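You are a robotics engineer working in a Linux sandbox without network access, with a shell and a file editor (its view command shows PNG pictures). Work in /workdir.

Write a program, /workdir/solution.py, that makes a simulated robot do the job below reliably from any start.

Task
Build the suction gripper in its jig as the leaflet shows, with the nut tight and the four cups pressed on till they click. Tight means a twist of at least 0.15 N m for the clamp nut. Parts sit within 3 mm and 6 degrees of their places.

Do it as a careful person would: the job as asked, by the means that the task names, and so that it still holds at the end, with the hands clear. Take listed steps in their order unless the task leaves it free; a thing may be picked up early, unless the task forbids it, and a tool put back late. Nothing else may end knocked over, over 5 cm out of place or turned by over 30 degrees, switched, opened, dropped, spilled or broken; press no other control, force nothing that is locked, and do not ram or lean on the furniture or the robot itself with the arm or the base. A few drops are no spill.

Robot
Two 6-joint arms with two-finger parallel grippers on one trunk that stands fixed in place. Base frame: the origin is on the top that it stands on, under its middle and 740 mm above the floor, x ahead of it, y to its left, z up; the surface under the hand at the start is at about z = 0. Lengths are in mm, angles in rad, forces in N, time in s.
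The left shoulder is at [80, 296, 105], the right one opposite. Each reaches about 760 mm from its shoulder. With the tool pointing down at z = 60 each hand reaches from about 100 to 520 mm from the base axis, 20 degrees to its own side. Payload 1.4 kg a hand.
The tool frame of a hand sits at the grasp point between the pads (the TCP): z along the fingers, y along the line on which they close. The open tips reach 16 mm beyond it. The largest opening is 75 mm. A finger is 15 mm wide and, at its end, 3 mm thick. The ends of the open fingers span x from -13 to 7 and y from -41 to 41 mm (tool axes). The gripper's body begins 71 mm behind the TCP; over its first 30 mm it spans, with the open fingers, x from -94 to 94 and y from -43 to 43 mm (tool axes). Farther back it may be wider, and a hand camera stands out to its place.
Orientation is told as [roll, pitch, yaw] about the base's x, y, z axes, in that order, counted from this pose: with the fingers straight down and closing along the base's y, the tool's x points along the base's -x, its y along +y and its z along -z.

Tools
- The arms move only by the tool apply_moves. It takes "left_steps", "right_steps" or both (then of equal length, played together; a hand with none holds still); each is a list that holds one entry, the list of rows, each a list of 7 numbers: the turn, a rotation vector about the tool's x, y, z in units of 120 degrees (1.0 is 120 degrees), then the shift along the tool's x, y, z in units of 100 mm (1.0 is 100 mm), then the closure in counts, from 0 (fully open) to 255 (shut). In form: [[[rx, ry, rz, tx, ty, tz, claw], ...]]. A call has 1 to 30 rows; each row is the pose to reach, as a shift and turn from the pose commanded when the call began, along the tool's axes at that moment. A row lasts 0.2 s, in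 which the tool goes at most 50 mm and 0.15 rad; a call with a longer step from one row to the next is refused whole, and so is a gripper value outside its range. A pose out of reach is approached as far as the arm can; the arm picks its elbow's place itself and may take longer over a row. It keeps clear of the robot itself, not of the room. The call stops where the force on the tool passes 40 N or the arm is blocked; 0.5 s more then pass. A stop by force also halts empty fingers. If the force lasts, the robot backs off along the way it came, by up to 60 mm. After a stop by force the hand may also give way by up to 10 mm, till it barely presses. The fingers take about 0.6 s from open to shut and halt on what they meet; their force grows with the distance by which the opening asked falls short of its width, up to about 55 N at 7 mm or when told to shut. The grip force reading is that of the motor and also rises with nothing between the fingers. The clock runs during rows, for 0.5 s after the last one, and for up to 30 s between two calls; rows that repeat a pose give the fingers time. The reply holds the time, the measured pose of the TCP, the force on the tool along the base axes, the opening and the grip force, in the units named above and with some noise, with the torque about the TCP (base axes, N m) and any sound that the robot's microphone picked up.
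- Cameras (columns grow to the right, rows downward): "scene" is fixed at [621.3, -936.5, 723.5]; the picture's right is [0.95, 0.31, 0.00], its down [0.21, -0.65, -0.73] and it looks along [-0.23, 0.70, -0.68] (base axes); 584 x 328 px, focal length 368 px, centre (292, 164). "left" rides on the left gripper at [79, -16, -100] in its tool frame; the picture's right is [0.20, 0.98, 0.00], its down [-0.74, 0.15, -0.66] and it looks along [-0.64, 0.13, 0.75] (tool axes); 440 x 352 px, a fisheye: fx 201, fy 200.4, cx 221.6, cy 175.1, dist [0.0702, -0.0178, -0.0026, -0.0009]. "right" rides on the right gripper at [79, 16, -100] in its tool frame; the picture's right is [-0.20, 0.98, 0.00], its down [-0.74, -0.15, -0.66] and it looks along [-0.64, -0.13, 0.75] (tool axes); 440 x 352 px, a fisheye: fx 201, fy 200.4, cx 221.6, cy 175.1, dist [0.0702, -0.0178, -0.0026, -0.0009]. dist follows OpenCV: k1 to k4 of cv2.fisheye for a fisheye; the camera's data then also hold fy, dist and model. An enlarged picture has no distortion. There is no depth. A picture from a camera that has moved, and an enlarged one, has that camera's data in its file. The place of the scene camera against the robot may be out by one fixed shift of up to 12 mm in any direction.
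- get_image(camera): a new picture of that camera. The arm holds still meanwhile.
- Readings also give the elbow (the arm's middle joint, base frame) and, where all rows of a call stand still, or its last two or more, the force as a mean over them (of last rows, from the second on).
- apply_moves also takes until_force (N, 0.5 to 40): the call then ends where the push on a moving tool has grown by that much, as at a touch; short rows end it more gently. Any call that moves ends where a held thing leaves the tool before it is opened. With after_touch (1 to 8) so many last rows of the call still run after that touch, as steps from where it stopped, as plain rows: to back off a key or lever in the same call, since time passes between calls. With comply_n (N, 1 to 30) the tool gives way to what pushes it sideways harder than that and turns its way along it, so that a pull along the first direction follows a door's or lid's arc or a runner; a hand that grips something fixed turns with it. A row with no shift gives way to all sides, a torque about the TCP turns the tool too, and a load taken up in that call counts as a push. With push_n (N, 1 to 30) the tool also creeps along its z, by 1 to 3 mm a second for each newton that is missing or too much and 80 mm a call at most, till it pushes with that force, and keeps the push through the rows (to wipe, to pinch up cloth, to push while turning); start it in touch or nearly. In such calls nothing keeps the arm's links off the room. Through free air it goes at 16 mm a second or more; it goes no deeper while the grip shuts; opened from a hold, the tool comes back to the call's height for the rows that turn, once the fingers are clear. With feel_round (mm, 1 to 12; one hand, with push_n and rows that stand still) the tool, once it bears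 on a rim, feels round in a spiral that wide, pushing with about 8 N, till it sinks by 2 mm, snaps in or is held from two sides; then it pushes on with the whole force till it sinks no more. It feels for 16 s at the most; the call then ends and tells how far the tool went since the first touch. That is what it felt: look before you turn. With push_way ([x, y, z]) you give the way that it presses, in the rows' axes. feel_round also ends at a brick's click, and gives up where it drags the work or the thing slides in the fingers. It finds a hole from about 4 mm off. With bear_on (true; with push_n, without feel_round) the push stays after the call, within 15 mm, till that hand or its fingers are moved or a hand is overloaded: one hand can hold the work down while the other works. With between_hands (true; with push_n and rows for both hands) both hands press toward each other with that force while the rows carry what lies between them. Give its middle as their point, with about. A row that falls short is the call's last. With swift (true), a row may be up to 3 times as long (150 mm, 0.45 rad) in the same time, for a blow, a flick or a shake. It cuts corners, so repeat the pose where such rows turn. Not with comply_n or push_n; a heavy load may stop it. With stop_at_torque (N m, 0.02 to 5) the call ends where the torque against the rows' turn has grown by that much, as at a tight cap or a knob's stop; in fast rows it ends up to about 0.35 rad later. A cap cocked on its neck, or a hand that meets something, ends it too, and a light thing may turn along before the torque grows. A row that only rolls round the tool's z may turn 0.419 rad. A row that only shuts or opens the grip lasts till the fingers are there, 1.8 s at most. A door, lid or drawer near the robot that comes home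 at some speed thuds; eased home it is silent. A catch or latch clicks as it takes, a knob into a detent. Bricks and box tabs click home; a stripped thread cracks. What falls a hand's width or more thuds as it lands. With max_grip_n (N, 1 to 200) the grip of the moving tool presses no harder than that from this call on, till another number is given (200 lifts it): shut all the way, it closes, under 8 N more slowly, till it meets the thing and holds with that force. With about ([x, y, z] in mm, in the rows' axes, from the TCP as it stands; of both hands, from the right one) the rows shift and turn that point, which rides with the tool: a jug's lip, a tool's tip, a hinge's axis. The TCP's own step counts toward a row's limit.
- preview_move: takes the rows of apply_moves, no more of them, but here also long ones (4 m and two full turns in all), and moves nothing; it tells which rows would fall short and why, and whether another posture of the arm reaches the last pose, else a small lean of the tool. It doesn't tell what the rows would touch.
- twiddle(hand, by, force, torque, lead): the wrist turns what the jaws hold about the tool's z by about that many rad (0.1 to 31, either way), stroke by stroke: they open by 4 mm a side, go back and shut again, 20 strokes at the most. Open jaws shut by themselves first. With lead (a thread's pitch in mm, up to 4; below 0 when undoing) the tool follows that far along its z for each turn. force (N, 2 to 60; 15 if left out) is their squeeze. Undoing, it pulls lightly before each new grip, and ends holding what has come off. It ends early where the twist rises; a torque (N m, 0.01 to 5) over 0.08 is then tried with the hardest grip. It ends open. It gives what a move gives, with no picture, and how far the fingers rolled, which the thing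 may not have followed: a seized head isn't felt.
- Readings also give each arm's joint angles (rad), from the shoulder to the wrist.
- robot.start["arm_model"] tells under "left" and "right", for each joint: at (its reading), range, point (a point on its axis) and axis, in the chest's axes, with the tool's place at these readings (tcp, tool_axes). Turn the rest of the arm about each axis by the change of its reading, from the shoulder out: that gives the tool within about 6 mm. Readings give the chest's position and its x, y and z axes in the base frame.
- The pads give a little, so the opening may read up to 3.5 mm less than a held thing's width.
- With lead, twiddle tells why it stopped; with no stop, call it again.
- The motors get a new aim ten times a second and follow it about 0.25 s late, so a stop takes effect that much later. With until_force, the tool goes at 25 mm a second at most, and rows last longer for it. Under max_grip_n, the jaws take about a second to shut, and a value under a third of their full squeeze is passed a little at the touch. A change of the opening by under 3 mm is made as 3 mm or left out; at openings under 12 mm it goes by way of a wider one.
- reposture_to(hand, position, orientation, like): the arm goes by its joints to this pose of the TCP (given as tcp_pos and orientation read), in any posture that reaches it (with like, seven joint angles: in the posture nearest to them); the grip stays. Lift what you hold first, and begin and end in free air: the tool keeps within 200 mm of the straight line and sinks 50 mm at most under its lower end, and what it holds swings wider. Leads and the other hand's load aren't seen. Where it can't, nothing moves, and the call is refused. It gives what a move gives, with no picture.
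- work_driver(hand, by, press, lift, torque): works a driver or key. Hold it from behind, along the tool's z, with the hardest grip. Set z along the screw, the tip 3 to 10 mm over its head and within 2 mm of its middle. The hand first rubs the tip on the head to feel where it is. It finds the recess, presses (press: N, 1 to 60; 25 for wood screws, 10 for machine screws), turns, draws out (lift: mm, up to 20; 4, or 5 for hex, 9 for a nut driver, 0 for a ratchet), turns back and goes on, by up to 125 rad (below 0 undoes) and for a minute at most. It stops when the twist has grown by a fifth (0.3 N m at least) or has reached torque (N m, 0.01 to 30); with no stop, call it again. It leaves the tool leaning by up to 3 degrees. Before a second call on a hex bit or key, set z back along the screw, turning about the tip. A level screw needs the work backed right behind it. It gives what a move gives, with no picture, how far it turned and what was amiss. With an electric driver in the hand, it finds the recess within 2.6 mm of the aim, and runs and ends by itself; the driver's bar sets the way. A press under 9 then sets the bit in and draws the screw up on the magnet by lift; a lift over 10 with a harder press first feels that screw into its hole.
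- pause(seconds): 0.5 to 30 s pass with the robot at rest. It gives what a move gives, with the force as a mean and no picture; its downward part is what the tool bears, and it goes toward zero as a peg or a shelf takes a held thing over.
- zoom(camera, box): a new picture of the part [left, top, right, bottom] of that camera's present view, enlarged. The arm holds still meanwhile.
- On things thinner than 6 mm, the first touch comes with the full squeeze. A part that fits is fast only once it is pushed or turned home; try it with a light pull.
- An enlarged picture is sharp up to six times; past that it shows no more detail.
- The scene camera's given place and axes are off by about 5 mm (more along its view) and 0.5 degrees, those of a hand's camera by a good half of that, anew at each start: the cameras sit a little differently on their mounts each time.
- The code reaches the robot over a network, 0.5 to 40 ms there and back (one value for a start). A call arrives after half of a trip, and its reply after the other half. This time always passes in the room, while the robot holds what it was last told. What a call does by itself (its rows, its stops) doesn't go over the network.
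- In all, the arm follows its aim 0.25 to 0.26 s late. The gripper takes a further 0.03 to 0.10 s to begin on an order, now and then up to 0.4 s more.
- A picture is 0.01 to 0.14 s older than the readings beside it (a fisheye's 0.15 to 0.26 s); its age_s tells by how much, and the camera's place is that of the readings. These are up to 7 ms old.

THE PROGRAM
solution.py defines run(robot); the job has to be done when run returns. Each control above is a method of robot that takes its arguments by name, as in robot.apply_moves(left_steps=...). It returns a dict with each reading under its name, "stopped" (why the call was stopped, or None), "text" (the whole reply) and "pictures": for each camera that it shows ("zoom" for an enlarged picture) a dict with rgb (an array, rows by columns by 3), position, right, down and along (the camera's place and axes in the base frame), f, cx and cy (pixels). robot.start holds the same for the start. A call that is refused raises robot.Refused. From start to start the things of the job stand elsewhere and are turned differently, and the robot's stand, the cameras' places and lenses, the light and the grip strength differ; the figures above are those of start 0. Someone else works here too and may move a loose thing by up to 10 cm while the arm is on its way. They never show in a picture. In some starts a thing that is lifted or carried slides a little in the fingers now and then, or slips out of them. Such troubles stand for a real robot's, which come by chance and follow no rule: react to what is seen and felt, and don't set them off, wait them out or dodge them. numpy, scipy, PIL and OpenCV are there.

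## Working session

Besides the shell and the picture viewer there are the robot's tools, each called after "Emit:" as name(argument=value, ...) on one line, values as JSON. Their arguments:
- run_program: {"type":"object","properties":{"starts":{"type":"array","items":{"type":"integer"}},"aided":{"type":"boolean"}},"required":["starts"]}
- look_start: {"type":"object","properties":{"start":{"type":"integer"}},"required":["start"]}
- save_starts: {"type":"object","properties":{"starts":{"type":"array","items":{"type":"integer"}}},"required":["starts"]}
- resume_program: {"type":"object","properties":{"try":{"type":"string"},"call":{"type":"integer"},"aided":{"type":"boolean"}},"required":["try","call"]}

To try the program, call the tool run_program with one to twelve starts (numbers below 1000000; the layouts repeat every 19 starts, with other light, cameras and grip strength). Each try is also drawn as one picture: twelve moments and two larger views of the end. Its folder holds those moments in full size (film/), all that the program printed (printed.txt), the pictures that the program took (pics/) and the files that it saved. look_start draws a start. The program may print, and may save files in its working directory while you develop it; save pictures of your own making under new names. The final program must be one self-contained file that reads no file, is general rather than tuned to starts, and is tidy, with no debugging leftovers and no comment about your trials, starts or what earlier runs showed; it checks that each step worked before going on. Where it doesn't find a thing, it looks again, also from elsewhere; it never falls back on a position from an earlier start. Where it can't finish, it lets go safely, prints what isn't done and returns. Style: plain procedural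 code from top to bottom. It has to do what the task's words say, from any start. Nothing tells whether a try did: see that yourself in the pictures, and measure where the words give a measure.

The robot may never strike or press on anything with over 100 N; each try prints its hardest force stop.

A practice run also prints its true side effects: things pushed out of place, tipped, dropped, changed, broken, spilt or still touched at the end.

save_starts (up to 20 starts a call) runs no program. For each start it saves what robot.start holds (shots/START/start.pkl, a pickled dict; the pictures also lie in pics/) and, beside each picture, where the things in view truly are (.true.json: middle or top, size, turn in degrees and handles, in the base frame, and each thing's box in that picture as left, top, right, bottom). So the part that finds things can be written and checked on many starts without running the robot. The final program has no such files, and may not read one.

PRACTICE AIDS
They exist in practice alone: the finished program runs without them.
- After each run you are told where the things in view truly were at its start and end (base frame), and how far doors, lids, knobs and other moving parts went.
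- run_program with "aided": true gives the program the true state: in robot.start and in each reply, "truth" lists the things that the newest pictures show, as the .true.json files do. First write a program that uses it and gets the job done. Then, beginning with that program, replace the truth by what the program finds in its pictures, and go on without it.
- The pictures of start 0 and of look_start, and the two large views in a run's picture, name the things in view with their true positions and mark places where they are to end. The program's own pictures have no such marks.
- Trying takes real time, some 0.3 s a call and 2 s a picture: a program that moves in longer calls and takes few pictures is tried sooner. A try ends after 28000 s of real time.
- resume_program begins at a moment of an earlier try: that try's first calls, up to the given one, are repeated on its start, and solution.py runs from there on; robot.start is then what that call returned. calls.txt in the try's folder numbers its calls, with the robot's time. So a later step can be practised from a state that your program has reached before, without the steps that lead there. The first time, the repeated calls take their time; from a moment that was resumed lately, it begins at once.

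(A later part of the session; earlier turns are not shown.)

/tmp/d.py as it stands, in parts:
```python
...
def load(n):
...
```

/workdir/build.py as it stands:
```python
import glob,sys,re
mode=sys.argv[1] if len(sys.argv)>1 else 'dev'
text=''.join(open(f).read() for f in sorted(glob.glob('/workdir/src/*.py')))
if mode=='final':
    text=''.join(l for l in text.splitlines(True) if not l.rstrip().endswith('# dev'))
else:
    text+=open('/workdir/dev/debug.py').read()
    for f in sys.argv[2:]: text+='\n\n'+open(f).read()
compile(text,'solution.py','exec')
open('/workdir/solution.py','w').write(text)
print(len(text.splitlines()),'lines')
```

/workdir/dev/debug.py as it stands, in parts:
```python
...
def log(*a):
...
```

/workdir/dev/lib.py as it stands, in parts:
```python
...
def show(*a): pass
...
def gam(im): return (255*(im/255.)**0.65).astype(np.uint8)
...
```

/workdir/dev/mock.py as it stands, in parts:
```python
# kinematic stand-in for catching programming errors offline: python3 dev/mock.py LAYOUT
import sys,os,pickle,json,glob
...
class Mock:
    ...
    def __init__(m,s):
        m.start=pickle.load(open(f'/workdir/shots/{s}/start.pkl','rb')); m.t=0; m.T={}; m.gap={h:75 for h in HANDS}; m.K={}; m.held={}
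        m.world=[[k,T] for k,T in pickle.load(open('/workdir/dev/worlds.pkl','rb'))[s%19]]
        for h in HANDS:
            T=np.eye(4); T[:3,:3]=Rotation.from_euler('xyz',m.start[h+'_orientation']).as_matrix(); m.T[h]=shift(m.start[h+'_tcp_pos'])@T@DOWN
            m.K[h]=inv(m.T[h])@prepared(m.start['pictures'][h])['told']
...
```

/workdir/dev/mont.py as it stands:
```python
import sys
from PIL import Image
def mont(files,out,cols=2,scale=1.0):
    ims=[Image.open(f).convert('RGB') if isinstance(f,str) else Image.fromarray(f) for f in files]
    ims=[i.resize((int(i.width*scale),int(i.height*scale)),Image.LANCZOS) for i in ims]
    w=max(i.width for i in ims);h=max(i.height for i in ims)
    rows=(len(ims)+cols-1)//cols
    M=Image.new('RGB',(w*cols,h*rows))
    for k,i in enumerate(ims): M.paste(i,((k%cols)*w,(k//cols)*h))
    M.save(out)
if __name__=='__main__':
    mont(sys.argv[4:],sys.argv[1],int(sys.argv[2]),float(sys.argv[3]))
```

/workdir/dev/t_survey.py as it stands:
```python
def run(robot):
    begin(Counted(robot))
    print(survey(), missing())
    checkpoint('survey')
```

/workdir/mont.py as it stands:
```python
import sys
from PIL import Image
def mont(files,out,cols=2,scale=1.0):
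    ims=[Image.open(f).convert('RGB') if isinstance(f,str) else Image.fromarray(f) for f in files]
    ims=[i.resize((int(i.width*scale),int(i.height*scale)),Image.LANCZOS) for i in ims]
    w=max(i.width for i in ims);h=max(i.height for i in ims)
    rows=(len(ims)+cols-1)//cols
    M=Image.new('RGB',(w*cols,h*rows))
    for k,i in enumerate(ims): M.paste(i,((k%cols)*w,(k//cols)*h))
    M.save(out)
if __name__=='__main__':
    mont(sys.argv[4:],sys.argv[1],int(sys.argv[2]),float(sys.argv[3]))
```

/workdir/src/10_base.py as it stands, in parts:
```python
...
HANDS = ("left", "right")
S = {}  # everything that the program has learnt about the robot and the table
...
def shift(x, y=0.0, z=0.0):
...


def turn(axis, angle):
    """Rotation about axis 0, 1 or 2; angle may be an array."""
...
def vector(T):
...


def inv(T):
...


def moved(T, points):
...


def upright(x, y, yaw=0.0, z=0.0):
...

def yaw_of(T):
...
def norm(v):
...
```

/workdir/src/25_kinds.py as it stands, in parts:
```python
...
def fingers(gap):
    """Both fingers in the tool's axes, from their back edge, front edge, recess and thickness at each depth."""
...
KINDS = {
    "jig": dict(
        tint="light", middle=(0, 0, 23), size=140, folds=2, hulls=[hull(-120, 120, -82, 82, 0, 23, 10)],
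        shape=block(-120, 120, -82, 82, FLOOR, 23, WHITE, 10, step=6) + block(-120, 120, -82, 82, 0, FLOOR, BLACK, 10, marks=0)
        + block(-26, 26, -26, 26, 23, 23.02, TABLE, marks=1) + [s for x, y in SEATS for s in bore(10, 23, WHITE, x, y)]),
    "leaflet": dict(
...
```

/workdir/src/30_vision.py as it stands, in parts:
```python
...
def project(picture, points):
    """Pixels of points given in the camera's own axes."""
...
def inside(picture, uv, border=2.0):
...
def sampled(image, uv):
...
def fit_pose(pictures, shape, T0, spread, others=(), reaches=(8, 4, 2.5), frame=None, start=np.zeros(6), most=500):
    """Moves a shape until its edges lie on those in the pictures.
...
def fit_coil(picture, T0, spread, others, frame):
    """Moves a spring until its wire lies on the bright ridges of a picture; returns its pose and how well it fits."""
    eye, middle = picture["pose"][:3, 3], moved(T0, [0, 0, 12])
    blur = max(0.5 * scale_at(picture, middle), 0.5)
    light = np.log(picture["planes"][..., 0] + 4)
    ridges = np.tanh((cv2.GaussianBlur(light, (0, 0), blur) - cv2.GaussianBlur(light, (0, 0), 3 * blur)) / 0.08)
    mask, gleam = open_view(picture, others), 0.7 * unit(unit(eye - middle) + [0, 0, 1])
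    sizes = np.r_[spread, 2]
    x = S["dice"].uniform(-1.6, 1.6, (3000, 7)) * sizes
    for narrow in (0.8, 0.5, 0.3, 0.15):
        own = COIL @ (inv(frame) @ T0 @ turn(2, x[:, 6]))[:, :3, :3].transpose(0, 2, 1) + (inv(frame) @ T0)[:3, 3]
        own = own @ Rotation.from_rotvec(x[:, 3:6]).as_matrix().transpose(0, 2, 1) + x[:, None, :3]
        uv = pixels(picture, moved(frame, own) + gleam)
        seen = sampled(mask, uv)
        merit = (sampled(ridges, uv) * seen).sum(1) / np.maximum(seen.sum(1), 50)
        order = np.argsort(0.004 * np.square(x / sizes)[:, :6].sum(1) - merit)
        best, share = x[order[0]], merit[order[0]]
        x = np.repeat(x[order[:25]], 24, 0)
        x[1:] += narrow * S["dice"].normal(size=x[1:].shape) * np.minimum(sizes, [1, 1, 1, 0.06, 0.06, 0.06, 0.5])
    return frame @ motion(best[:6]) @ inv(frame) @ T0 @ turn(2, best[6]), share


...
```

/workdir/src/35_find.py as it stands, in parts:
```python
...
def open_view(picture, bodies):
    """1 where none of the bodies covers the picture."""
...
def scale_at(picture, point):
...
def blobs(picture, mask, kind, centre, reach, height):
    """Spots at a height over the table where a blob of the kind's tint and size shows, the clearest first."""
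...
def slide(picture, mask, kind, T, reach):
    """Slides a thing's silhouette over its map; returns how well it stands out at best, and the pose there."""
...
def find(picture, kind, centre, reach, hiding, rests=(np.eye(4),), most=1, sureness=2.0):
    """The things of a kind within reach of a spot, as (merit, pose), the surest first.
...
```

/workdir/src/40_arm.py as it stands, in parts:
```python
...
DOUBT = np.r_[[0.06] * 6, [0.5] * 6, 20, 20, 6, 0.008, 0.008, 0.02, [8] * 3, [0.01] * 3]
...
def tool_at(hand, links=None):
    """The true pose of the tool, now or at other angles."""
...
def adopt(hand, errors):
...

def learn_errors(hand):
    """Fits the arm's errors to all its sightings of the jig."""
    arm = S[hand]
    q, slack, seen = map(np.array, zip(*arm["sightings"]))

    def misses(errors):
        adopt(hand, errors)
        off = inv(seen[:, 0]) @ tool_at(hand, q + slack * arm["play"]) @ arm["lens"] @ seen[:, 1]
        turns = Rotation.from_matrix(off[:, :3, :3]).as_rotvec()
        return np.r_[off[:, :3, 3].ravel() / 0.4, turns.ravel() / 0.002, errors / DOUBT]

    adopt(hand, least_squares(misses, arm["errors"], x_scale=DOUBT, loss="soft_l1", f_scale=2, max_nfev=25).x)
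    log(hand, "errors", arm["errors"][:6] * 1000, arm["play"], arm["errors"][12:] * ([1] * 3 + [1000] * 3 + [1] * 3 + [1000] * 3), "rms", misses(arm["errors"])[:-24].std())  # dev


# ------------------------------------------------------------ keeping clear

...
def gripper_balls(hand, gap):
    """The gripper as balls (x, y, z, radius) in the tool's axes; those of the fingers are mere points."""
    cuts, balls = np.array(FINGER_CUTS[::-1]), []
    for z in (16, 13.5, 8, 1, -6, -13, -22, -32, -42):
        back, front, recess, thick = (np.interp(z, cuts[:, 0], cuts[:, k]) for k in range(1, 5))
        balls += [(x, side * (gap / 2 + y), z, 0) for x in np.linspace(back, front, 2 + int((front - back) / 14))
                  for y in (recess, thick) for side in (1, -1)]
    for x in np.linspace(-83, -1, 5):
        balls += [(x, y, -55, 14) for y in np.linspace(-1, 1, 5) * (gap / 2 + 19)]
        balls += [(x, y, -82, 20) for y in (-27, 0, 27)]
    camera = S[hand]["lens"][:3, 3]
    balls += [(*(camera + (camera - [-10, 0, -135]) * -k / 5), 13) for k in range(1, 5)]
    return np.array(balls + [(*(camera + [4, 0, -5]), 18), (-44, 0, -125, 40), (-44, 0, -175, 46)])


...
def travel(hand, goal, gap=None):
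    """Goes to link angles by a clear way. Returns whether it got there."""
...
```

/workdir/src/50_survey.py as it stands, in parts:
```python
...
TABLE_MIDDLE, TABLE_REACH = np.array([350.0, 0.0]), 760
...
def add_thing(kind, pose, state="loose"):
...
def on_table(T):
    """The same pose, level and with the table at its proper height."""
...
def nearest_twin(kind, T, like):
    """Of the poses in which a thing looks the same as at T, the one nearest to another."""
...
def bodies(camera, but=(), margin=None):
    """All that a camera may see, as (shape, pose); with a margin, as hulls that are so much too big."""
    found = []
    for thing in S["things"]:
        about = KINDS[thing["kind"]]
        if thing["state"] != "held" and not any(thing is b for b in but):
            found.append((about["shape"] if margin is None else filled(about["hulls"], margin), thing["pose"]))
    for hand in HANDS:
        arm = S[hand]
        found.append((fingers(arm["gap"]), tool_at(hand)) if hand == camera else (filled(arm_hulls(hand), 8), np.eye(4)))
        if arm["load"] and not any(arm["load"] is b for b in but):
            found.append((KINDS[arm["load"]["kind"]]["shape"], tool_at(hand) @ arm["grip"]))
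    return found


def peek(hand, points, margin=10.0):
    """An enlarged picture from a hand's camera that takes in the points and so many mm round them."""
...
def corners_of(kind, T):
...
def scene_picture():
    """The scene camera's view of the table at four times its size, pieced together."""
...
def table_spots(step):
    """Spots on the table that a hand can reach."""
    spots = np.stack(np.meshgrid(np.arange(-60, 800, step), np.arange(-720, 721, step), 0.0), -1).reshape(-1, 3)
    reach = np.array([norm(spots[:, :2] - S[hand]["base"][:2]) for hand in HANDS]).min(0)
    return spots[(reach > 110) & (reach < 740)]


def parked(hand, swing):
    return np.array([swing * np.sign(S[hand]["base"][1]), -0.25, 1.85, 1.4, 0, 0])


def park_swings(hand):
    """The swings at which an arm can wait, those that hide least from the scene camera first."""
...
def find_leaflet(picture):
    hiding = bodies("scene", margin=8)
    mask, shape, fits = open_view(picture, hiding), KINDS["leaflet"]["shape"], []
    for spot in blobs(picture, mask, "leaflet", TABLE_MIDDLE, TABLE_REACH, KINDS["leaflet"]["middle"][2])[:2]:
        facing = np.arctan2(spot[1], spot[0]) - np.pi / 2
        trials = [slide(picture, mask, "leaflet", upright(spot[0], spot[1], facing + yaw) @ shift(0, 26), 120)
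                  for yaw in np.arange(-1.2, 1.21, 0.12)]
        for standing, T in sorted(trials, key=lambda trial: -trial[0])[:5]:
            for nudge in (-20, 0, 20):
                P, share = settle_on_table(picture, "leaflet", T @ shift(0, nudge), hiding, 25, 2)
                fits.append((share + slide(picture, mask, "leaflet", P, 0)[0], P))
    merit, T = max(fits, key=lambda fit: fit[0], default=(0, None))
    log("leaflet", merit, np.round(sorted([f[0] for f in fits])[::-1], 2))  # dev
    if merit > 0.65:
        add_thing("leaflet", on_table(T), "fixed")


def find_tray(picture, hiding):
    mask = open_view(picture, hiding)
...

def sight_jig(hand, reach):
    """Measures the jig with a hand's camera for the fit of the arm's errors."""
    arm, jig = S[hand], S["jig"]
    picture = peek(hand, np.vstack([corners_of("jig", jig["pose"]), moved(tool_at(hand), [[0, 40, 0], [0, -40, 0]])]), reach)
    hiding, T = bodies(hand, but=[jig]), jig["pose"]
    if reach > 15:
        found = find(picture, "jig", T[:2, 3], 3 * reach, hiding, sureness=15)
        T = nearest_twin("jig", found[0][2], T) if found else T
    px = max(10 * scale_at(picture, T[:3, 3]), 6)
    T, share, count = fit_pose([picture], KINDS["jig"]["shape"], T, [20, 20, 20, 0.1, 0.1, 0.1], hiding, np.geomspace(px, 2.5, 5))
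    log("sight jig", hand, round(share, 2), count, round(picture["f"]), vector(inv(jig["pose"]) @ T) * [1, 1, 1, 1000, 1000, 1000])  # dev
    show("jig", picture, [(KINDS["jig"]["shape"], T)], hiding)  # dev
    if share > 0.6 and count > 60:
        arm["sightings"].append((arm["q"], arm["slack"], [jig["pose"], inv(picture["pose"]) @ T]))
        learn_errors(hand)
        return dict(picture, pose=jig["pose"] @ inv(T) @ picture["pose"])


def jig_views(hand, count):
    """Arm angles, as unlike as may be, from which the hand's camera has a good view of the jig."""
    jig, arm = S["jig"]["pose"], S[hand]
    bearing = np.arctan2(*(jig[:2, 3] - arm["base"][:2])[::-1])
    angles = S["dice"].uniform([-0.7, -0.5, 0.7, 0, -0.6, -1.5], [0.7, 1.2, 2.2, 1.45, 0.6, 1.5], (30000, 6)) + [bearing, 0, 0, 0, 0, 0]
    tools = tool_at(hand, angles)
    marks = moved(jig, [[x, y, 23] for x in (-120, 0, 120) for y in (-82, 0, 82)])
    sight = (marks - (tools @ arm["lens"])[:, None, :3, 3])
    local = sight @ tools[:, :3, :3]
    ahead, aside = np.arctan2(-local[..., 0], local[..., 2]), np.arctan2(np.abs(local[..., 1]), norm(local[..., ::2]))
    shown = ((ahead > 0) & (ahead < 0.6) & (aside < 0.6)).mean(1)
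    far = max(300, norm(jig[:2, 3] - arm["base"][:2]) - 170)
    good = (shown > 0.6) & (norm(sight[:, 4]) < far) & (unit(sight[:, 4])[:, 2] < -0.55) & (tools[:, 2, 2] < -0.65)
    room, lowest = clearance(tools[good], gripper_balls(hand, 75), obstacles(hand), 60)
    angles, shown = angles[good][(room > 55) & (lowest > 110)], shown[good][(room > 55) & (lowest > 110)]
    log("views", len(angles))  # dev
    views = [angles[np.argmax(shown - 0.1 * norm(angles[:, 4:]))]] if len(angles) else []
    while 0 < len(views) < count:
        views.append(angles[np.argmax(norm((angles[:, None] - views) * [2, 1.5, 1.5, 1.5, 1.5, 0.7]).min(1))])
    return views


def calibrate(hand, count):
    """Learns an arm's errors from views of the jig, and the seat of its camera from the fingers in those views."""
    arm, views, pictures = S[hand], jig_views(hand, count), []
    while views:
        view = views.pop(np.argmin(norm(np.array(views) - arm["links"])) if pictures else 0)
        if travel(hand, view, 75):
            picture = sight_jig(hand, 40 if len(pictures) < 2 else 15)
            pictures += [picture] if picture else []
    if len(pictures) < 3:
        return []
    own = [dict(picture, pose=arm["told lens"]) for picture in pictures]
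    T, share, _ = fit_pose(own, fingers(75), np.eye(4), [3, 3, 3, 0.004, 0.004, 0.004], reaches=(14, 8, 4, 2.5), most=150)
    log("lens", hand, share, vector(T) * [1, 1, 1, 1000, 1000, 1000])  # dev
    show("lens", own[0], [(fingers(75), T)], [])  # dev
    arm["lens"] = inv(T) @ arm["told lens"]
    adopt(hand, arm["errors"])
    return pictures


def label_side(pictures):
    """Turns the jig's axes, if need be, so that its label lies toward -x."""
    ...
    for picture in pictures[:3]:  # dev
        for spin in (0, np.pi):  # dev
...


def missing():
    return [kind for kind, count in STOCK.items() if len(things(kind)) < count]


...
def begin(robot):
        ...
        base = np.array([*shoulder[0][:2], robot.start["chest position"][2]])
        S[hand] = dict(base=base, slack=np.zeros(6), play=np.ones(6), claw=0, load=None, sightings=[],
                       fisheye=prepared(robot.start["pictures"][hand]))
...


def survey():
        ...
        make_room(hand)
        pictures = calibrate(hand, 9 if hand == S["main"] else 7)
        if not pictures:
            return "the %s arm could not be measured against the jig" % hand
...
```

```bash
cd /workdir && python3 - <<'E'
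def sub(f,a,b,n=1):
    t=open(f).read(); assert t.count(a)>=1,(f,a); open(f,'w').write(t.replace(a,b) if n==0 else t.replace(a,b,n))
def cut(f,a,b,new):
    t=open(f).read(); i=t.index(a); j=t.index(b,i) if b else len(t); open(f,'w').write(t[:i]+new+t[j:])
sub('src/30_vision.py','best, share = x[order[0]], merit[order[0]]','best, share = x[order[0]], 1.6 * merit[order[0]]')
f='src/40_arm.py'
cut(f,'def learn_errors','# ------------------------------------------------------------ keeping clear','''def learn_errors(hand, sightings):
    """Fits an arm's errors to its sightings of the jig."""
    arm = S[hand]
    q, slack, seen, weights = (np.array([s[key] for s in sightings]) for key in ("q", "slack", "seen", "weight"))

    def misses(errors):
        adopt(hand, errors)
        off = inv(S["jig"]["pose"]) @ tool_at(hand, q + slack * arm["play"]) @ arm["lens"] @ seen
        off = np.c_[off[:, :3, 3], Rotation.from_matrix(off[:, :3, :3]).as_rotvec()]
        return np.r_[np.einsum("nij,ni->nj", weights, off).ravel(), errors / DOUBT]

    adopt(hand, least_squares(misses, arm["errors"], x_scale=DOUBT, loss="soft_l1", f_scale=2, max_nfev=25).x)
    S["rms"] = misses(arm["errors"])[:-24].std()  # dev


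''')
sub(f,'(-44, 0, -175, 46)]','(-44, 0, -175, 46), (-44, 0, -235, 52)]')
f='src/50_survey.py'
sub(f,'if thing["state"] != "held" and not any(thing is b for b in but):\n            found','if about["shape"] and thing["state"] != "held" and not any(thing is b for b in but):\n            found')
sub(f,'-0.25, 1.85, 1.4, 0, 0]','-0.45, 1.9, 1.45, 0, 0]')
sub(f,'''        add_thing("leaflet", on_table(T), "fixed")
''','''        add_thing("leaflet", on_table(T), "fixed")
        along = nearest_twin("jig", S["jig"]["pose"], T)
        add_thing("wall", upright(T[0, 3], T[1, 3], yaw_of(along)) @ shift(0, 110), "fixed")
''')
cut(f,'def sight_jig','def jig_views','''def sight_jig(hand, sighting, reach):
    """Measures the jig in a picture from a hand's camera; returns whether it was seen well."""
    arm, jig, shape = S[hand], S["jig"]["pose"], KINDS["jig"]["shape"]
    tool = tool_at(hand, sighting["q"] + sighting["slack"] * arm["play"])
    picture, hiding, T = dict(sighting["picture"], pose=tool @ arm["lens"]), [(fingers(75), tool)], jig
    if reach > 15:
        found = find(picture, "jig", jig[:2, 3], 3 * reach, hiding, sureness=15)
        T = nearest_twin("jig", found[0][2], jig) if found else jig
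    px = max(min(reach, 15) * scale_at(picture, T[:3, 3]), 6)
    T, share, count, doubt = fit_pose([picture], shape, T, [20, 20, 20, 0.1, 0.1, 0.1], hiding, np.geomspace(px, 2.5, 5))
    log("sight jig", hand, round(share, 2), count, round(picture["f"]), vector(inv(jig) @ T) * [1, 1, 1, 1000, 1000, 1000], np.sqrt(np.diag(doubt)) * [1, 1, 1, 1000, 1000, 1000])  # dev
    if share < 0.85: show("jig", picture, [(shape, T)], hiding)  # dev
    doubt = 10 * doubt + np.diag(np.square([0.3] * 3 + [0.001] * 3))
    sighting.update(seen=inv(picture["pose"]) @ T, weight=np.linalg.cholesky(inv(doubt)))
    return share > 0.7 and count > 60


''')
sub(f,'views = [angles[np.argmax(shown - 0.1 * norm(angles[:, 4:]))]] if len(angles) else []','''distance = norm((tool_at(hand, angles) @ arm["lens"])[:, :3, 3] - jig[:3, 3])
    views = [angles[np.argmax(shown + distance / 400 - 0.1 * norm(angles[:, 4:]))]] if len(angles) else []''')
cut(f,'def calibrate','def missing','''def learn_lens(hand, pictures):
    """Finds how a hand's camera truly sits, from its view of the open fingers."""
    arm = S[hand]
    own, spread = [dict(picture, pose=arm["told lens"]) for picture in pictures], [3, 3, 3, 0.004, 0.004, 0.004]
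    fits = [fit_pose(own[:2], fingers(75), np.eye(4), spread, reaches=(14, 8, 4, 2.5), start=[x, y, 0, 0, 0, 0], most=60)
            for x, y in itertools.product((-3, 3), (-5, 0, 5))]
    start = vector(max(fits, key=lambda fit: fit[1])[0])
    T, share, _, _ = fit_pose(own, fingers(75), np.eye(4), spread, reaches=(5, 3, 2.5), start=start, most=150)
    log("lens", hand, np.round([f[1] for f in fits], 2), share, vector(T) * [1, 1, 1, 1000, 1000, 1000])  # dev
    show("lens", own[0], [(fingers(75), T)], [])  # dev
    arm["lens"] = inv(T) @ arm["told lens"]
    adopt(hand, arm["errors"])


def calibrate(hand, count):
    """Learns an arm's errors from views of the jig. Returns the good sightings."""
    arm, views, sightings, good, close_ups = S[hand], jig_views(hand, count), [], [], []
    while views:
        view = views.pop(np.argmin(norm(np.array(views) - arm["links"])) if sightings else 0)
        if not travel(hand, view, 75):
            continue
        reach = 40 if len(good) < 2 else 15
        sightings.append(dict(q=arm["q"], slack=arm["slack"], picture=peek(hand, corners_of("jig", S["jig"]["pose"]), reach)))
        if len(close_ups) < 4:
            close_ups.append(peek(hand, moved(tool_at(hand), [[0, 45, 10], [0, -45, 10]])))
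        if sight_jig(hand, sightings[-1], reach):
            good.append(sightings[-1])
            learn_errors(hand, good)
    if good:
        learn_lens(hand, close_ups)
        good = [sighting for sighting in sightings if sight_jig(hand, sighting, 6)]
    if len(good) > 2:
        learn_errors(hand, good)
        log(hand, "errors", arm["errors"][:6] * 1000, arm["play"], arm["errors"][12:] * ([1] * 3 + [1000] * 3 + [1] * 3 + [1000] * 3), "rms", S["rms"], len(good))  # dev
    return good


def label_side(sightings):
    """Turns the jig's axes, if need be, so that its label lies toward -x."""
    patch, ink = np.stack(np.meshgrid(np.arange(-108, -35, 0.5), np.arange(-74, -54, 0.5), 23.0), -1)[:, :, 0], np.zeros(2)
    for sighting, side in itertools.product(sightings, (0, 1)):
        picture = sighting["picture"]
        uv = project(picture, moved(sighting["seen"] @ turn(2, side * np.pi), patch))
        light = sampled(np.log(picture["planes"][..., 0] + 4), uv)
        detail = np.abs(light - cv2.GaussianBlur(light, (0, 0), 4)) * inside(picture, uv)
        ink[side] += np.minimum(detail, 0.05).mean()
    log("label", ink * 1000)  # dev
    S["jig"]["pose"] = S["jig"]["pose"] @ turn(2, np.pi * ink.argmax())


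''')
sub(f,'''        pictures = calibrate(hand, 9 if hand == S["main"] else 7)
        if not pictures:''','''        sightings = calibrate(hand, 10 if hand == S["main"] else 7)
        if len(sightings) < 3:''')
sub(f,'label_side(pictures)','label_side(sightings)')
sub(f,'load=None, sightings=[],','load=None,')
sub(f,'''    return spots[(reach > 110) & (reach < 740)]''','''    return spots[(reach > 110) & (reach < 740)]''')
sub('dev/mock.py',"m.world=[","m.world=[")
E
python3 build.py dev dev/t_survey.py
```

```text
1253 lines
```

Emit:
run_program(starts=[7,3,0,15])

```text
start 7: the program ran to its end; ended at 109 s after 66 calls; force stops 0; side effects: none; picture: runs/015_start7/film.png
truly, at the start (base frame, mm): square hub middle [265.0, 3.0, 35.0], turned -138.0 degrees; long arm middle [347.0, 30.0, 8.0], turned -44.0 degrees; short arm middle [583.0, -200.0, 11.0], turned -114.0 degrees; vacuum ejector middle [470.0, -363.0, 11.0], turned -35.0 degrees; cup stem middle [183.0, -180.0, 36.0], turned -143.0 degrees; coil spring middle [199.0, 152.0, 12.0], turned -23.0 degrees; cup stem middle [351.0, 83.0, 36.0], turned -66.0 degrees; cup stem middle [213.0, 73.0, 36.0], turned 90.0 degrees; coil spring middle [72.0, 132.0, 12.0], turned 66.0 degrees; cup stem middle [83.0, 20.0, 36.0], turned 157.0 degrees; clamp nut middle [501.0, -444.0, 9.0], turned 53.0 degrees; suction cup middle [415.0, -405.0, 16.0], turned 143.0 degrees; suction cup middle [610.0, -370.0, 16.0], turned 116.0 degrees; suction cup middle [461.0, -89.0, 16.0], turned -165.0 degrees; suction cup middle [553.0, -286.0, 16.0], turned -46.0 degrees; assembly jig middle [364.0, -202.0, 12.0], turned -45.0 degrees
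truly, at the end (base frame, mm): square hub middle [265.0, 3.0, 35.0], turned -138.0 degrees; long arm middle [347.0, 30.0, 8.0], turned -44.0 degrees; short arm middle [583.0, -200.0, 11.0], turned -114.0 degrees; vacuum ejector middle [470.0, -363.0, 11.0], turned -35.0 degrees; cup stem middle [183.0, -180.0, 36.0], turned -143.0 degrees; coil spring middle [199.0, 152.0, 12.0], turned -23.0 degrees; cup stem middle [351.0, 83.0, 36.0], turned -66.0 degrees; coil spring middle [137.0, 74.0, 12.0], turned -7.0 degrees; cup stem middle [213.0, 73.0, 36.0], turned 90.0 degrees; coil spring middle [72.0, 132.0, 12.0], turned 66.0 degrees; cup stem middle [83.0, 20.0, 36.0], turned 157.0 degrees; coil spring middle [89.0, -96.0, 12.0], turned -141.0 degrees; clamp nut middle [501.0, -444.0, 9.0], turned 53.0 degrees; suction cup middle [415.0, -405.0, 16.0], turned 143.0 degrees; suction cup middle [610.0, -370.0, 16.0], turned 116.0 degrees; suction cup middle [461.0, -89.0, 16.0], turned -165.0 degrees
None []

start 3: the program ran to its end; ended at 121 s after 69 calls; force stops 0; side effects: none; picture: runs/015_start3/film.png
truly, at the start (base frame, mm): long arm middle [467.0, -12.0, 8.0], turned -90.0 degrees; short arm middle [429.0, -361.0, 11.0], turned 98.0 degrees; vacuum ejector middle [202.0, -389.0, 11.0], turned 91.0 degrees; cup stem middle [442.0, -152.0, 36.0], turned -58.0 degrees; coil spring middle [514.0, 93.0, 12.0], turned -136.0 degrees; cup stem middle [302.0, -33.0, 36.0], turned 92.0 degrees; coil spring middle [266.0, 237.0, 12.0], turned 175.0 degrees; cup stem middle [282.0, 164.0, 36.0], turned 130.0 degrees; coil spring middle [358.0, 291.0, 12.0], turned -63.0 degrees; cup stem middle [218.0, 142.0, 36.0], turned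 -159.0 degrees; coil spring middle [380.0, -24.0, 12.0], turned -49.0 degrees; clamp nut middle [357.0, -465.0, 9.0], turned -100.0 degrees; suction cup middle [372.0, -534.0, 16.0], turned 8.0 degrees; suction cup middle [114.0, -510.0, 16.0], turned 74.0 degrees; suction cup middle [273.0, -621.0, 16.0], turned -56.0 degrees; suction cup middle [160.0, -312.0, 16.0], turned -15.0 degrees
truly, at the end (base frame, mm): square hub middle [158.0, -102.0, 35.0], turned 21.0 degrees; long arm middle [467.0, -12.0, 8.0], turned -90.0 degrees; short arm middle [429.0, -361.0, 11.0], turned 98.0 degrees; vacuum ejector middle [202.0, -389.0, 11.0], turned 91.0 degrees; cup stem middle [442.0, -152.0, 36.0], turned -58.0 degrees; coil spring middle [514.0, 93.0, 12.0], turned -136.0 degrees; cup stem middle [302.0, -33.0, 36.0], turned 92.0 degrees; coil spring middle [266.0, 237.0, 12.0], turned 175.0 degrees; cup stem middle [282.0, 164.0, 36.0], turned 130.0 degrees; coil spring middle [358.0, 291.0, 12.0], turned -63.0 degrees; cup stem middle [218.0, 142.0, 36.0], turned -159.0 degrees; coil spring middle [380.0, -24.0, 12.0], turned -49.0 degrees; clamp nut middle [357.0, -465.0, 9.0], turned -100.0 degrees; suction cup middle [372.0, -534.0, 16.0], turned 8.0 degrees; suction cup middle [114.0, -510.0, 16.0], turned 74.0 degrees; suction cup middle [273.0, -621.0, 16.0], turned -56.0 degrees
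None []

start 0: the program ran to its end; ended at 109 s after 64 calls; force stops 0; side effects: none; picture: runs/015_start0/film.png
truly, at the start (base frame, mm): square hub middle [162.0, -117.0, 35.0], turned -34.0 degrees; long arm middle [363.0, -3.0, 8.0], turned -36.0 degrees; short arm middle [590.0, -234.0, 11.0], turned 49.0 degrees; vacuum ejector middle [471.0, -349.0, 11.0], turned 50.0 degrees; cup stem middle [56.0, 81.0, 36.0], turned -105.0 degrees; coil spring middle [485.0, -137.0, 12.0], turned 60.0 degrees; cup stem middle [537.0, -258.0, 36.0], turned 105.0 degrees; coil spring middle [167.0, -193.0, 12.0], turned -180.0 degrees; cup stem middle [377.0, 142.0, 36.0], turned -15.0 degrees; coil spring middle [94.0, -60.0, 12.0], turned -48.0 degrees; cup stem middle [166.0, 111.0, 36.0], turned -2.0 degrees; coil spring middle [224.0, 133.0, 12.0], turned 84.0 degrees; clamp nut middle [606.0, -361.0, 9.0], turned 109.0 degrees; suction cup middle [680.0, -397.0, 16.0], turned -111.0 degrees; suction cup middle [493.0, -555.0, 16.0], turned 179.0 degrees; suction cup middle [705.0, -495.0, 16.0], turned -164.0 degrees
truly, at the end (base frame, mm): square hub middle [162.0, -117.0, 35.0], turned -34.0 degrees; long arm middle [363.0, -3.0, 8.0], turned -36.0 degrees; short arm middle [590.0, -234.0, 11.0], turned 49.0 degrees; vacuum ejector middle [471.0, -349.0, 11.0], turned 50.0 degrees; cup stem middle [56.0, 81.0, 36.0], turned -105.0 degrees; coil spring middle [485.0, -137.0, 12.0], turned 60.0 degrees; cup stem middle [537.0, -258.0, 36.0], turned 105.0 degrees; coil spring middle [167.0, -193.0, 12.0], turned -180.0 degrees; cup stem middle [377.0, 142.0, 36.0], turned -15.0 degrees; coil spring middle [94.0, -60.0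, 12.0], turned -48.0 degrees; cup stem middle [166.0, 111.0, 36.0], turned -2.0 degrees; coil spring middle [224.0, 133.0, 12.0], turned 84.0 degrees; clamp nut middle [606.0, -361.0, 9.0], turned 109.0 degrees; suction cup middle [680.0, -397.0, 16.0], turned -111.0 degrees; suction cup middle [493.0, -555.0, 16.0], turned 179.0 degrees; suction cup middle [705.0, -495.0, 16.0], turned -164.0 degrees
None []

start 15: the program ran to its end; ended at 37 s after 58 calls; force stops 0; side effects: none; picture: runs/015_start15/film.png
truly, at the start (base frame, mm): square hub middle [431.0, 250.0, 35.0], turned -111.0 degrees; long arm middle [408.0, 441.0, 8.0], turned -87.0 degrees; short arm middle [399.0, 114.0, 11.0], turned -171.0 degrees; vacuum ejector middle [396.0, -171.0, 11.0], turned 150.0 degrees; cup stem middle [136.0, 369.0, 36.0], turned -175.0 degrees; coil spring middle [456.0, 526.0, 12.0], turned -17.0 degrees; cup stem middle [201.0, 753.0, 36.0], turned 127.0 degrees; coil spring middle [332.0, 723.0, 12.0], turned -27.0 degrees; cup stem middle [191.0, 571.0, 36.0], turned -20.0 degrees; coil spring middle [269.0, 592.0, 12.0], turned 180.0 degrees; cup stem middle [286.0, 641.0, 36.0], turned -24.0 degrees; coil spring middle [351.0, 448.0, 12.0], turned -10.0 degrees; clamp nut middle [165.0, -117.0, 9.0], turned 162.0 degrees; suction cup middle [69.0, 142.0, 16.0], turned 114.0 degrees; suction cup middle [253.0, -21.0, 16.0], turned -146.0 degrees; suction cup middle [233.0, -201.0, 16.0], turned -84.0 degrees
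truly, at the end (base frame, mm): square hub middle [431.0, 250.0, 35.0], turned -111.0 degrees; long arm middle [408.0, 441.0, 8.0], turned -87.0 degrees; short arm middle [399.0, 114.0, 11.0], turned -171.0 degrees; vacuum ejector middle [396.0, -171.0, 11.0], turned 150.0 degrees; cup stem middle [136.0, 369.0, 36.0], turned -175.0 degrees; coil spring middle [456.0, 526.0, 12.0], turned -17.0 degrees; cup stem middle [201.0, 753.0, 36.0], turned 127.0 degrees; coil spring middle [332.0, 723.0, 12.0], turned -27.0 degrees; cup stem middle [191.0, 571.0, 36.0], turned -20.0 degrees; coil spring middle [269.0, 592.0, 12.0], turned 180.0 degrees; cup stem middle [286.0, 641.0, 36.0], turned -24.0 degrees; coil spring middle [351.0, 448.0, 12.0], turned -10.0 degrees; suction cup middle [69.0, 142.0, 16.0], turned 114.0 degrees; suction cup middle [233.0, -201.0, 16.0], turned -84.0 degrees; assembly jig middle [265.0, 250.0, 12.0], turned -90.0 degrees
the jig or the leaflet was not found ['hub', 'stem', 'long arm', 'short arm', 'ejector', 'nut', 'spring', 'cup']
```

```bash
cd /workdir && for s in 7 3 0 15; do echo == $s; grep -v " add " runs/015_start$s/log.txt | grep -E "lens|errors|label|leaflet|jig \[|search|spring|no way|heard" | cut -c1-250; done; grep "sight" runs/015_start0/log.txt | tail -10
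```

```text
== 7
  16   12 #20 jig [(np.float64(0.9769585253456221), np.float32(0.62769556)), (np.float64(0.19138755980861244), np.float32(0.25115934))]
  19   12 #20 leaflet 1.1082092804067276 [1.11 1.11 1.11 1.1  0.8  0.79 0.73 0.62 0.52 0.52 0.51 0.5  0.49 0.45 0.44]
  40   12 #20 stock scene spring [(0.82, 0.45, 90, -104), (0.67, 0.39, 75, 124), (0.64, 0.38, 140, 67), (0.58, 0.4, 203, 143), (0.31, 0.33, -184, -212), (0.27, 0.26, -51, -327), (0.15, 0.27, 649, -187)]
  68   56 #38 lens left [0.1  0.41 0.62 0.14 0.41 0.62] 0.675531914893617 [-2.66  3.21  2.51 -2.24  2.51  2.55]
  69   56 #38 left errors [ -8.41  16.73   1.77 -21.93   9.03  39.26] [0.43 0.98 0.88 0.71 0.61 1.08] [  1.6   -4.3    3.4   10.29 -18.22  -0.83  -2.27  -1.54  -4.12  -0.08  -3.27  -0.8 ] rms 0.5365196602312777 7
 102  103 #64 lens right [0.75 0.75 0.16 0.75 0.68 0.16] 0.8305555555555556 [-4.09 -1.58  0.97  3.05  0.6  -1.47]
 103  103 #64 right errors [ -7.66   5.22 -13.48  28.22  -0.75  50.79] [0.81 0.96 0.94 1.05 1.05 1.13] [ 2.89 -9.44 -5.78 -1.91 -9.7  -0.86  1.09 -1.82 -4.4   0.18 -1.99 -0.36] rms 0.4853518379210957 10
 103  103 #64 label [ 41.5  287.79]
 105  108 #66 search right [238.9   11.19   0.  ] ['spring']
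 106  108 #66 stock right spring [(0.71, 0.38, 205, 146), (0.64, 0.27, 254, 162), (0.62, 0.3, 252, 153), (0.61, 0.28, 256, 200), (0.53, 0.26, 280, 196)]
== 3
  17   14 #16 jig [(np.float64(0.9902597402597403), np.float32(0.7295723)), (np.float64(0.24922118380062305), np.float32(0.2989335)), (np.float64(0.18322981366459629), np.float32(0.32878208)), (np.float64(0.14130434782608695), np.float32(0.2511158))]
  25   14 #16 leaflet 1.0792650026334845 [1.08 1.07 1.06 1.04 1.03 1.03 1.02 0.64 0.64 0.59 0.44 0.43 0.42 0.42 0.4  0.4  0.39 0.37 0.37 0.36 0.36 0.35 0.35 0.34 0.34 0.34 0.33 0.33 0.33 0.31]
  45   14 #16 stock scene spring [(0.68, 0.49, 516, 92), (0.55, 0.46, 377, -28), (0.33, 0.26, 698, -471), (0.28, 0.34, -34, 166), (0.23, 0.32, -31, 143)]
  73   61 #34 lens left [0.76 0.76 0.08 0.7  0.72 0.07] 0.7795698924731183 [-2.97 -1.12  0.86 -0.25  1.53 -0.83]
  74   61 #34 left errors [  6.34   4.96   2.39 -20.9   19.54 -28.  ] [-0.26  0.9   0.94  0.98  1.07  0.92] [-12.99  -7.05   0.     3.06  -4.2    0.7   -0.15  -1.99  -3.27  -9.64   5.86   4.1 ] rms 0.6147003030860991 7
 104  106 #61 lens right [0.03 0.77 0.82 0.03 0.82 0.77] 0.7421875 [-1.5   2.53  2.75  0.76 -0.55  0.71]
 106  106 #61 right errors [ -5.32   4.    -7.38 -47.92  16.73  43.49] [1.02 0.98 0.87 0.92 0.54 1.04] [-22.81  -8.41  -1.76   1.8   -2.97  -0.59  -2.55   2.91  -4.18   4.85  -1.81   0.55] rms 0.6301031679142998 10
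 106  106 #61 label [ 62.01 255.8 ]
 108  111 #63 search right [244.37  11.99   0.  ] ['hub', 'stem', 'spring']
 110  111 #63 stock right spring [(0.86, 0.29, 467, 103), (0.75, 0.3, 423, 63), (0.71, 0.34, 380, -33), (0.7, 0.25, 446, 84)]
 112  115 #65 search right [452.08  83.61   0.  ] ['hub']
 114  118 #67 search right [220.17 224.63   0.  ] ['hub']
 117  121 #69 search right [123.61 -65.98   0.  ] ['hub']
== 0
  14   11 #18 jig [(np.float64(0.9875389408099688), np.float32(0.7900853)), (np.float64(0.2919254658385093), np.float32(0.34012938)), (np.float64(0.10550458715596331), np.float32(0.25147754))]
  19   11 #18 leaflet 1.1568440110255511 [1.16 1.16 1.16 1.16 1.15 0.65 0.64 0.56 0.55 0.55 0.42 0.39 0.38 0.37 0.36 0.29 0.29 0.28 0.27 0.24 0.23 0.23 0.22 0.21 0.21 0.2  0.19 0.19 0.12 0.1 ]
  41   11 #18 stock scene spring [(0.95, 0.39, 173, -195), (0.81, 0.4, 492, -139), (0.71, 0.41, 97, -59), (0.65, 0.35, 230, 132), (0.33, 0.27, 699, -233), (0.3, 0.48, 366, 215)]
  69   56 #36 lens left [0.09 0.16 0.36 0.11 0.79 0.69] 0.6458333333333334 [ 3.69  3.16  1.59 -1.29  2.3  -0.27]
  70   56 #36 left errors [  0.97  17.41   3.18  44.62  12.47 -30.65] [1.08 1.01 0.66 0.61 0.9  0.79] [ 19.24  -1.93  -2.19   3.49 -10.64   0.12  -3.32   4.31  -2.07  -7.06  -3.58  -3.42] rms 0.46935552583020734 7
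 102  101 #62 lens right [0.16 0.37 0.23 0.01 0.34 0.32] 0.3191489361702128 [ 2.17  1.09  0.29  0.46  0.86 -0.42]
 103  101 #62 right errors [  0.69  14.13  -6.27 -55.4    2.04  20.17] [0.44 0.91 0.87 0.67 0.82 1.17] [-7.02 -5.84  1.98 -3.21 -7.71  0.07 -2.72  0.47  8.73 -3.31 -0.78  0.83] rms 0.45946675741777965 10
 103  101 #62 label [ 33.52 248.28]
 107  109 #64 search right [243.99  15.67   0.  ] ['stem']
== 15
  17   13 #16 jig [(np.float64(0.303125), np.float32(0.2531562)), (np.float64(0.20186335403726707), np.float32(0.27493715)), (np.float64(0.17857142857142858), np.float32(0.30229187))]
  31   20 #30 jig [(np.float64(0.315625), np.float32(0.25311422)), (np.float64(0.165), np.float32(0.3238535)), (np.float64(0.16), np.float32(0.29115105))]
  41   30 #44 jig [(np.float64(0.33125), np.float32(0.25528622))]
  51   36 #58 jig []
 102  101 #62 sight jig right 1.0 272 165 [-0.45  0.96  0.41  2.64 -1.97  2.13] [0.18 0.35 0.31 2.99 3.53 2.77]
 102  101 #62 sight jig right 0.99 291 200 [-0.54  1.09  0.04  5.84 -3.02 -2.47] [0.16 0.24 0.27 2.66 2.49 1.58]
 102  101 #62 sight jig right 0.98 227 209 [ 0.45 -0.12 -0.08  5.44 -3.22  0.6 ] [0.14 0.14 0.27 3.44 2.71 1.54]
 102  101 #62 sight jig right 0.98 226 237 [-0.05  0.25  0.25  6.35  5.53 -0.54] [0.1  0.14 0.28 4.43 3.25 1.38]
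 102  101 #62 sight jig right 1.0 282 169 [-0.43  0.36  0.78  1.5   0.05  2.32] [0.25 0.26 0.28 2.65 2.36 1.66]
 103  101 #62 sight jig right 0.93 146 264 [ -0.04   0.01  -0.01 -18.17  -8.06  -0.83] [0.12 0.09 0.27 6.44 4.39 1.51]
 103  101 #62 sight jig right 0.99 276 194 [ 0.1  -0.05 -0.08 -1.55 -2.93 -0.36] [0.16 0.14 0.28 4.55 2.62 1.44]
 103  101 #62 sight jig right 0.97 222 190 [ 0.23  0.07  0.05 13.82  1.56 -1.61] [0.17 0.12 0.28 5.34 2.86 1.67]
 103  101 #62 sight jig right 1.0 251 194 [-0.02  0.06  0.26  2.82 -1.59 -5.56] [0.29 0.15 0.25 3.74 2.34 2.04]
 103  101 #62 sight jig right 1.0 225 236 [ 0.05  0.25  0.52 11.05  1.52 -0.04] [0.15 0.11 0.24 4.26 3.89 1.47]
```

View /workdir/runs/015_start15/film.png

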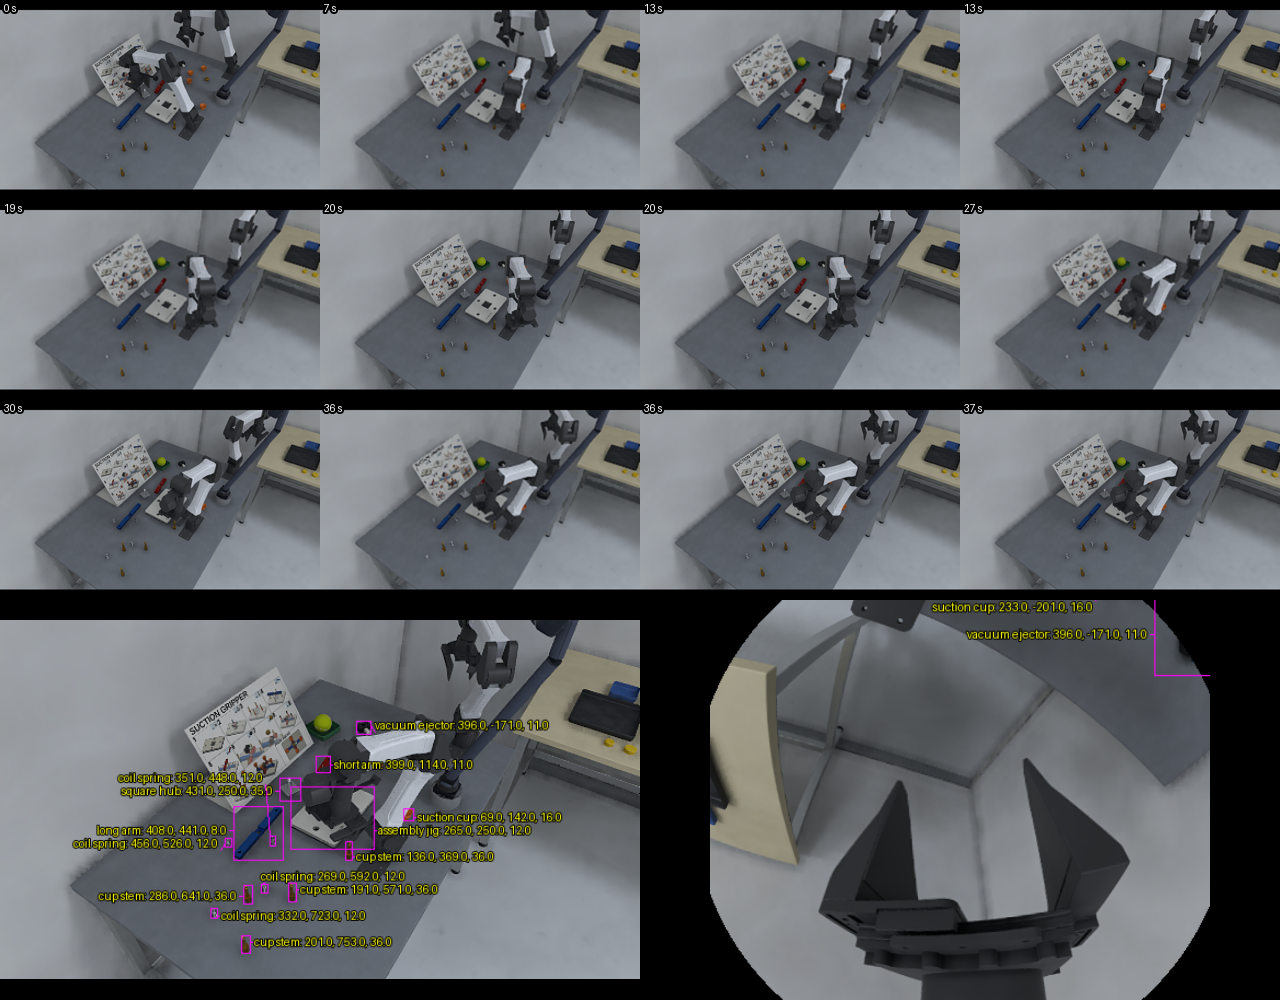

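```bash
cd /workdir && cat >> dev/lib.py <<'E'
def rawpic(f):
    p=json.load(open(f[:-4]+'.json')); p['rgb']=np.array(Image.open(f).convert('RGB')); return p
class Replay:
    """gives back the pictures of a run from call n on"""
    def __init__(m,run,n): m.files=[f for f in sorted(glob.glob(f'/workdir/runs/{run}/pics/*.png')) if int(os.path.basename(f).split('_')[0])>=n]
    def get_image(m,camera): return dict(pictures={camera:rawpic(m.files.pop(0))})
    def zoom(m,**k): return dict(pictures=dict(zoom=rawpic(m.files.pop(0))))
def state(run,n=None):
    f=sorted(glob.glob(f'/workdir/runs/{run}/state_*.pkl'))[-1] if n is None else f'/workdir/runs/{run}/state_{n:04d}.pkl'
    S.clear(); S.update(pickle.load(open(f,'rb')))
E
cat > /tmp/d1.py <<'E'
exec(open('/workdir/dev/lib.py').read())
state('015_start15'); S['robot']=Replay('015_start15',5)
for h in HANDS: print(park_swings(h)); S[h]['links']=parked(h,park_swings(h)[0])
p=scene_picture(); hid=bodies('scene',margin=8); m=open_view(p,hid)
print(blobs(p,m,'jig',TABLE_MIDDLE,450,23)[:8])
im=gam(np.clip(p['rgb'],0,255)*(.5+.5*m[...,None])); Image.fromarray(im[100:1100,500:1900]).resize((700,500)).save('/tmp/a.jpg')
for y in (-90,-80,0): print(slide(p,m,'jig',upright(265,250,np.radians(y)),60))
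ims=[cv2.imread(f'/workdir/runs/015_start{s}/v00{n}_lens.jpg')[...,::-1] for s,n in ((0,62),(0,36),(7,38))]
mont([np.array(Image.open('/tmp/a.jpg'))[30:470,100:540]]+[np.ascontiguousarray(i) for i in ims],'/tmp/a.jpg',4)
E
python3 /tmp/d1.py
```

```text
[1.9 2.3 1.5 1.2 0.9]
[1.5 1.2 1.9 0.9 2.3]
[[ 694.   44.   23.]
 [ 190.  182.   23.]
 [ 598.  302.   23.]
 [ 514. -418.   23.]
 [ -20. -178.   23.]]
(np.float32(0.6448822), array([[  0.  ,   1.  ,   0.  , 253.71],
       [ -1.  ,   0.  ,   0.  , 254.21],
       [  0.  ,   0.  ,   1.  ,   0.  ],
       [  0.  ,   0.  ,   0.  ,   1.  ]]))
(np.float32(0.56232023), array([[  0.17,   0.98,   0.  , 254.67],
       [ -0.98,   0.17,   0.  , 253.85],
       [  0.  ,   0.  ,   1.  ,   0.  ],
       [  0.  ,   0.  ,   0.  ,   1.  ]]))
(np.float32(0.35657525), array([[  1.  ,   0.  ,   0.  , 224.02],
       [  0.  ,   1.  ,   0.  , 285.21],
       [  0.  ,   0.  ,   1.  ,   0.  ],
       [  0.  ,   0.  ,   0.  ,   1.  ]]))
```

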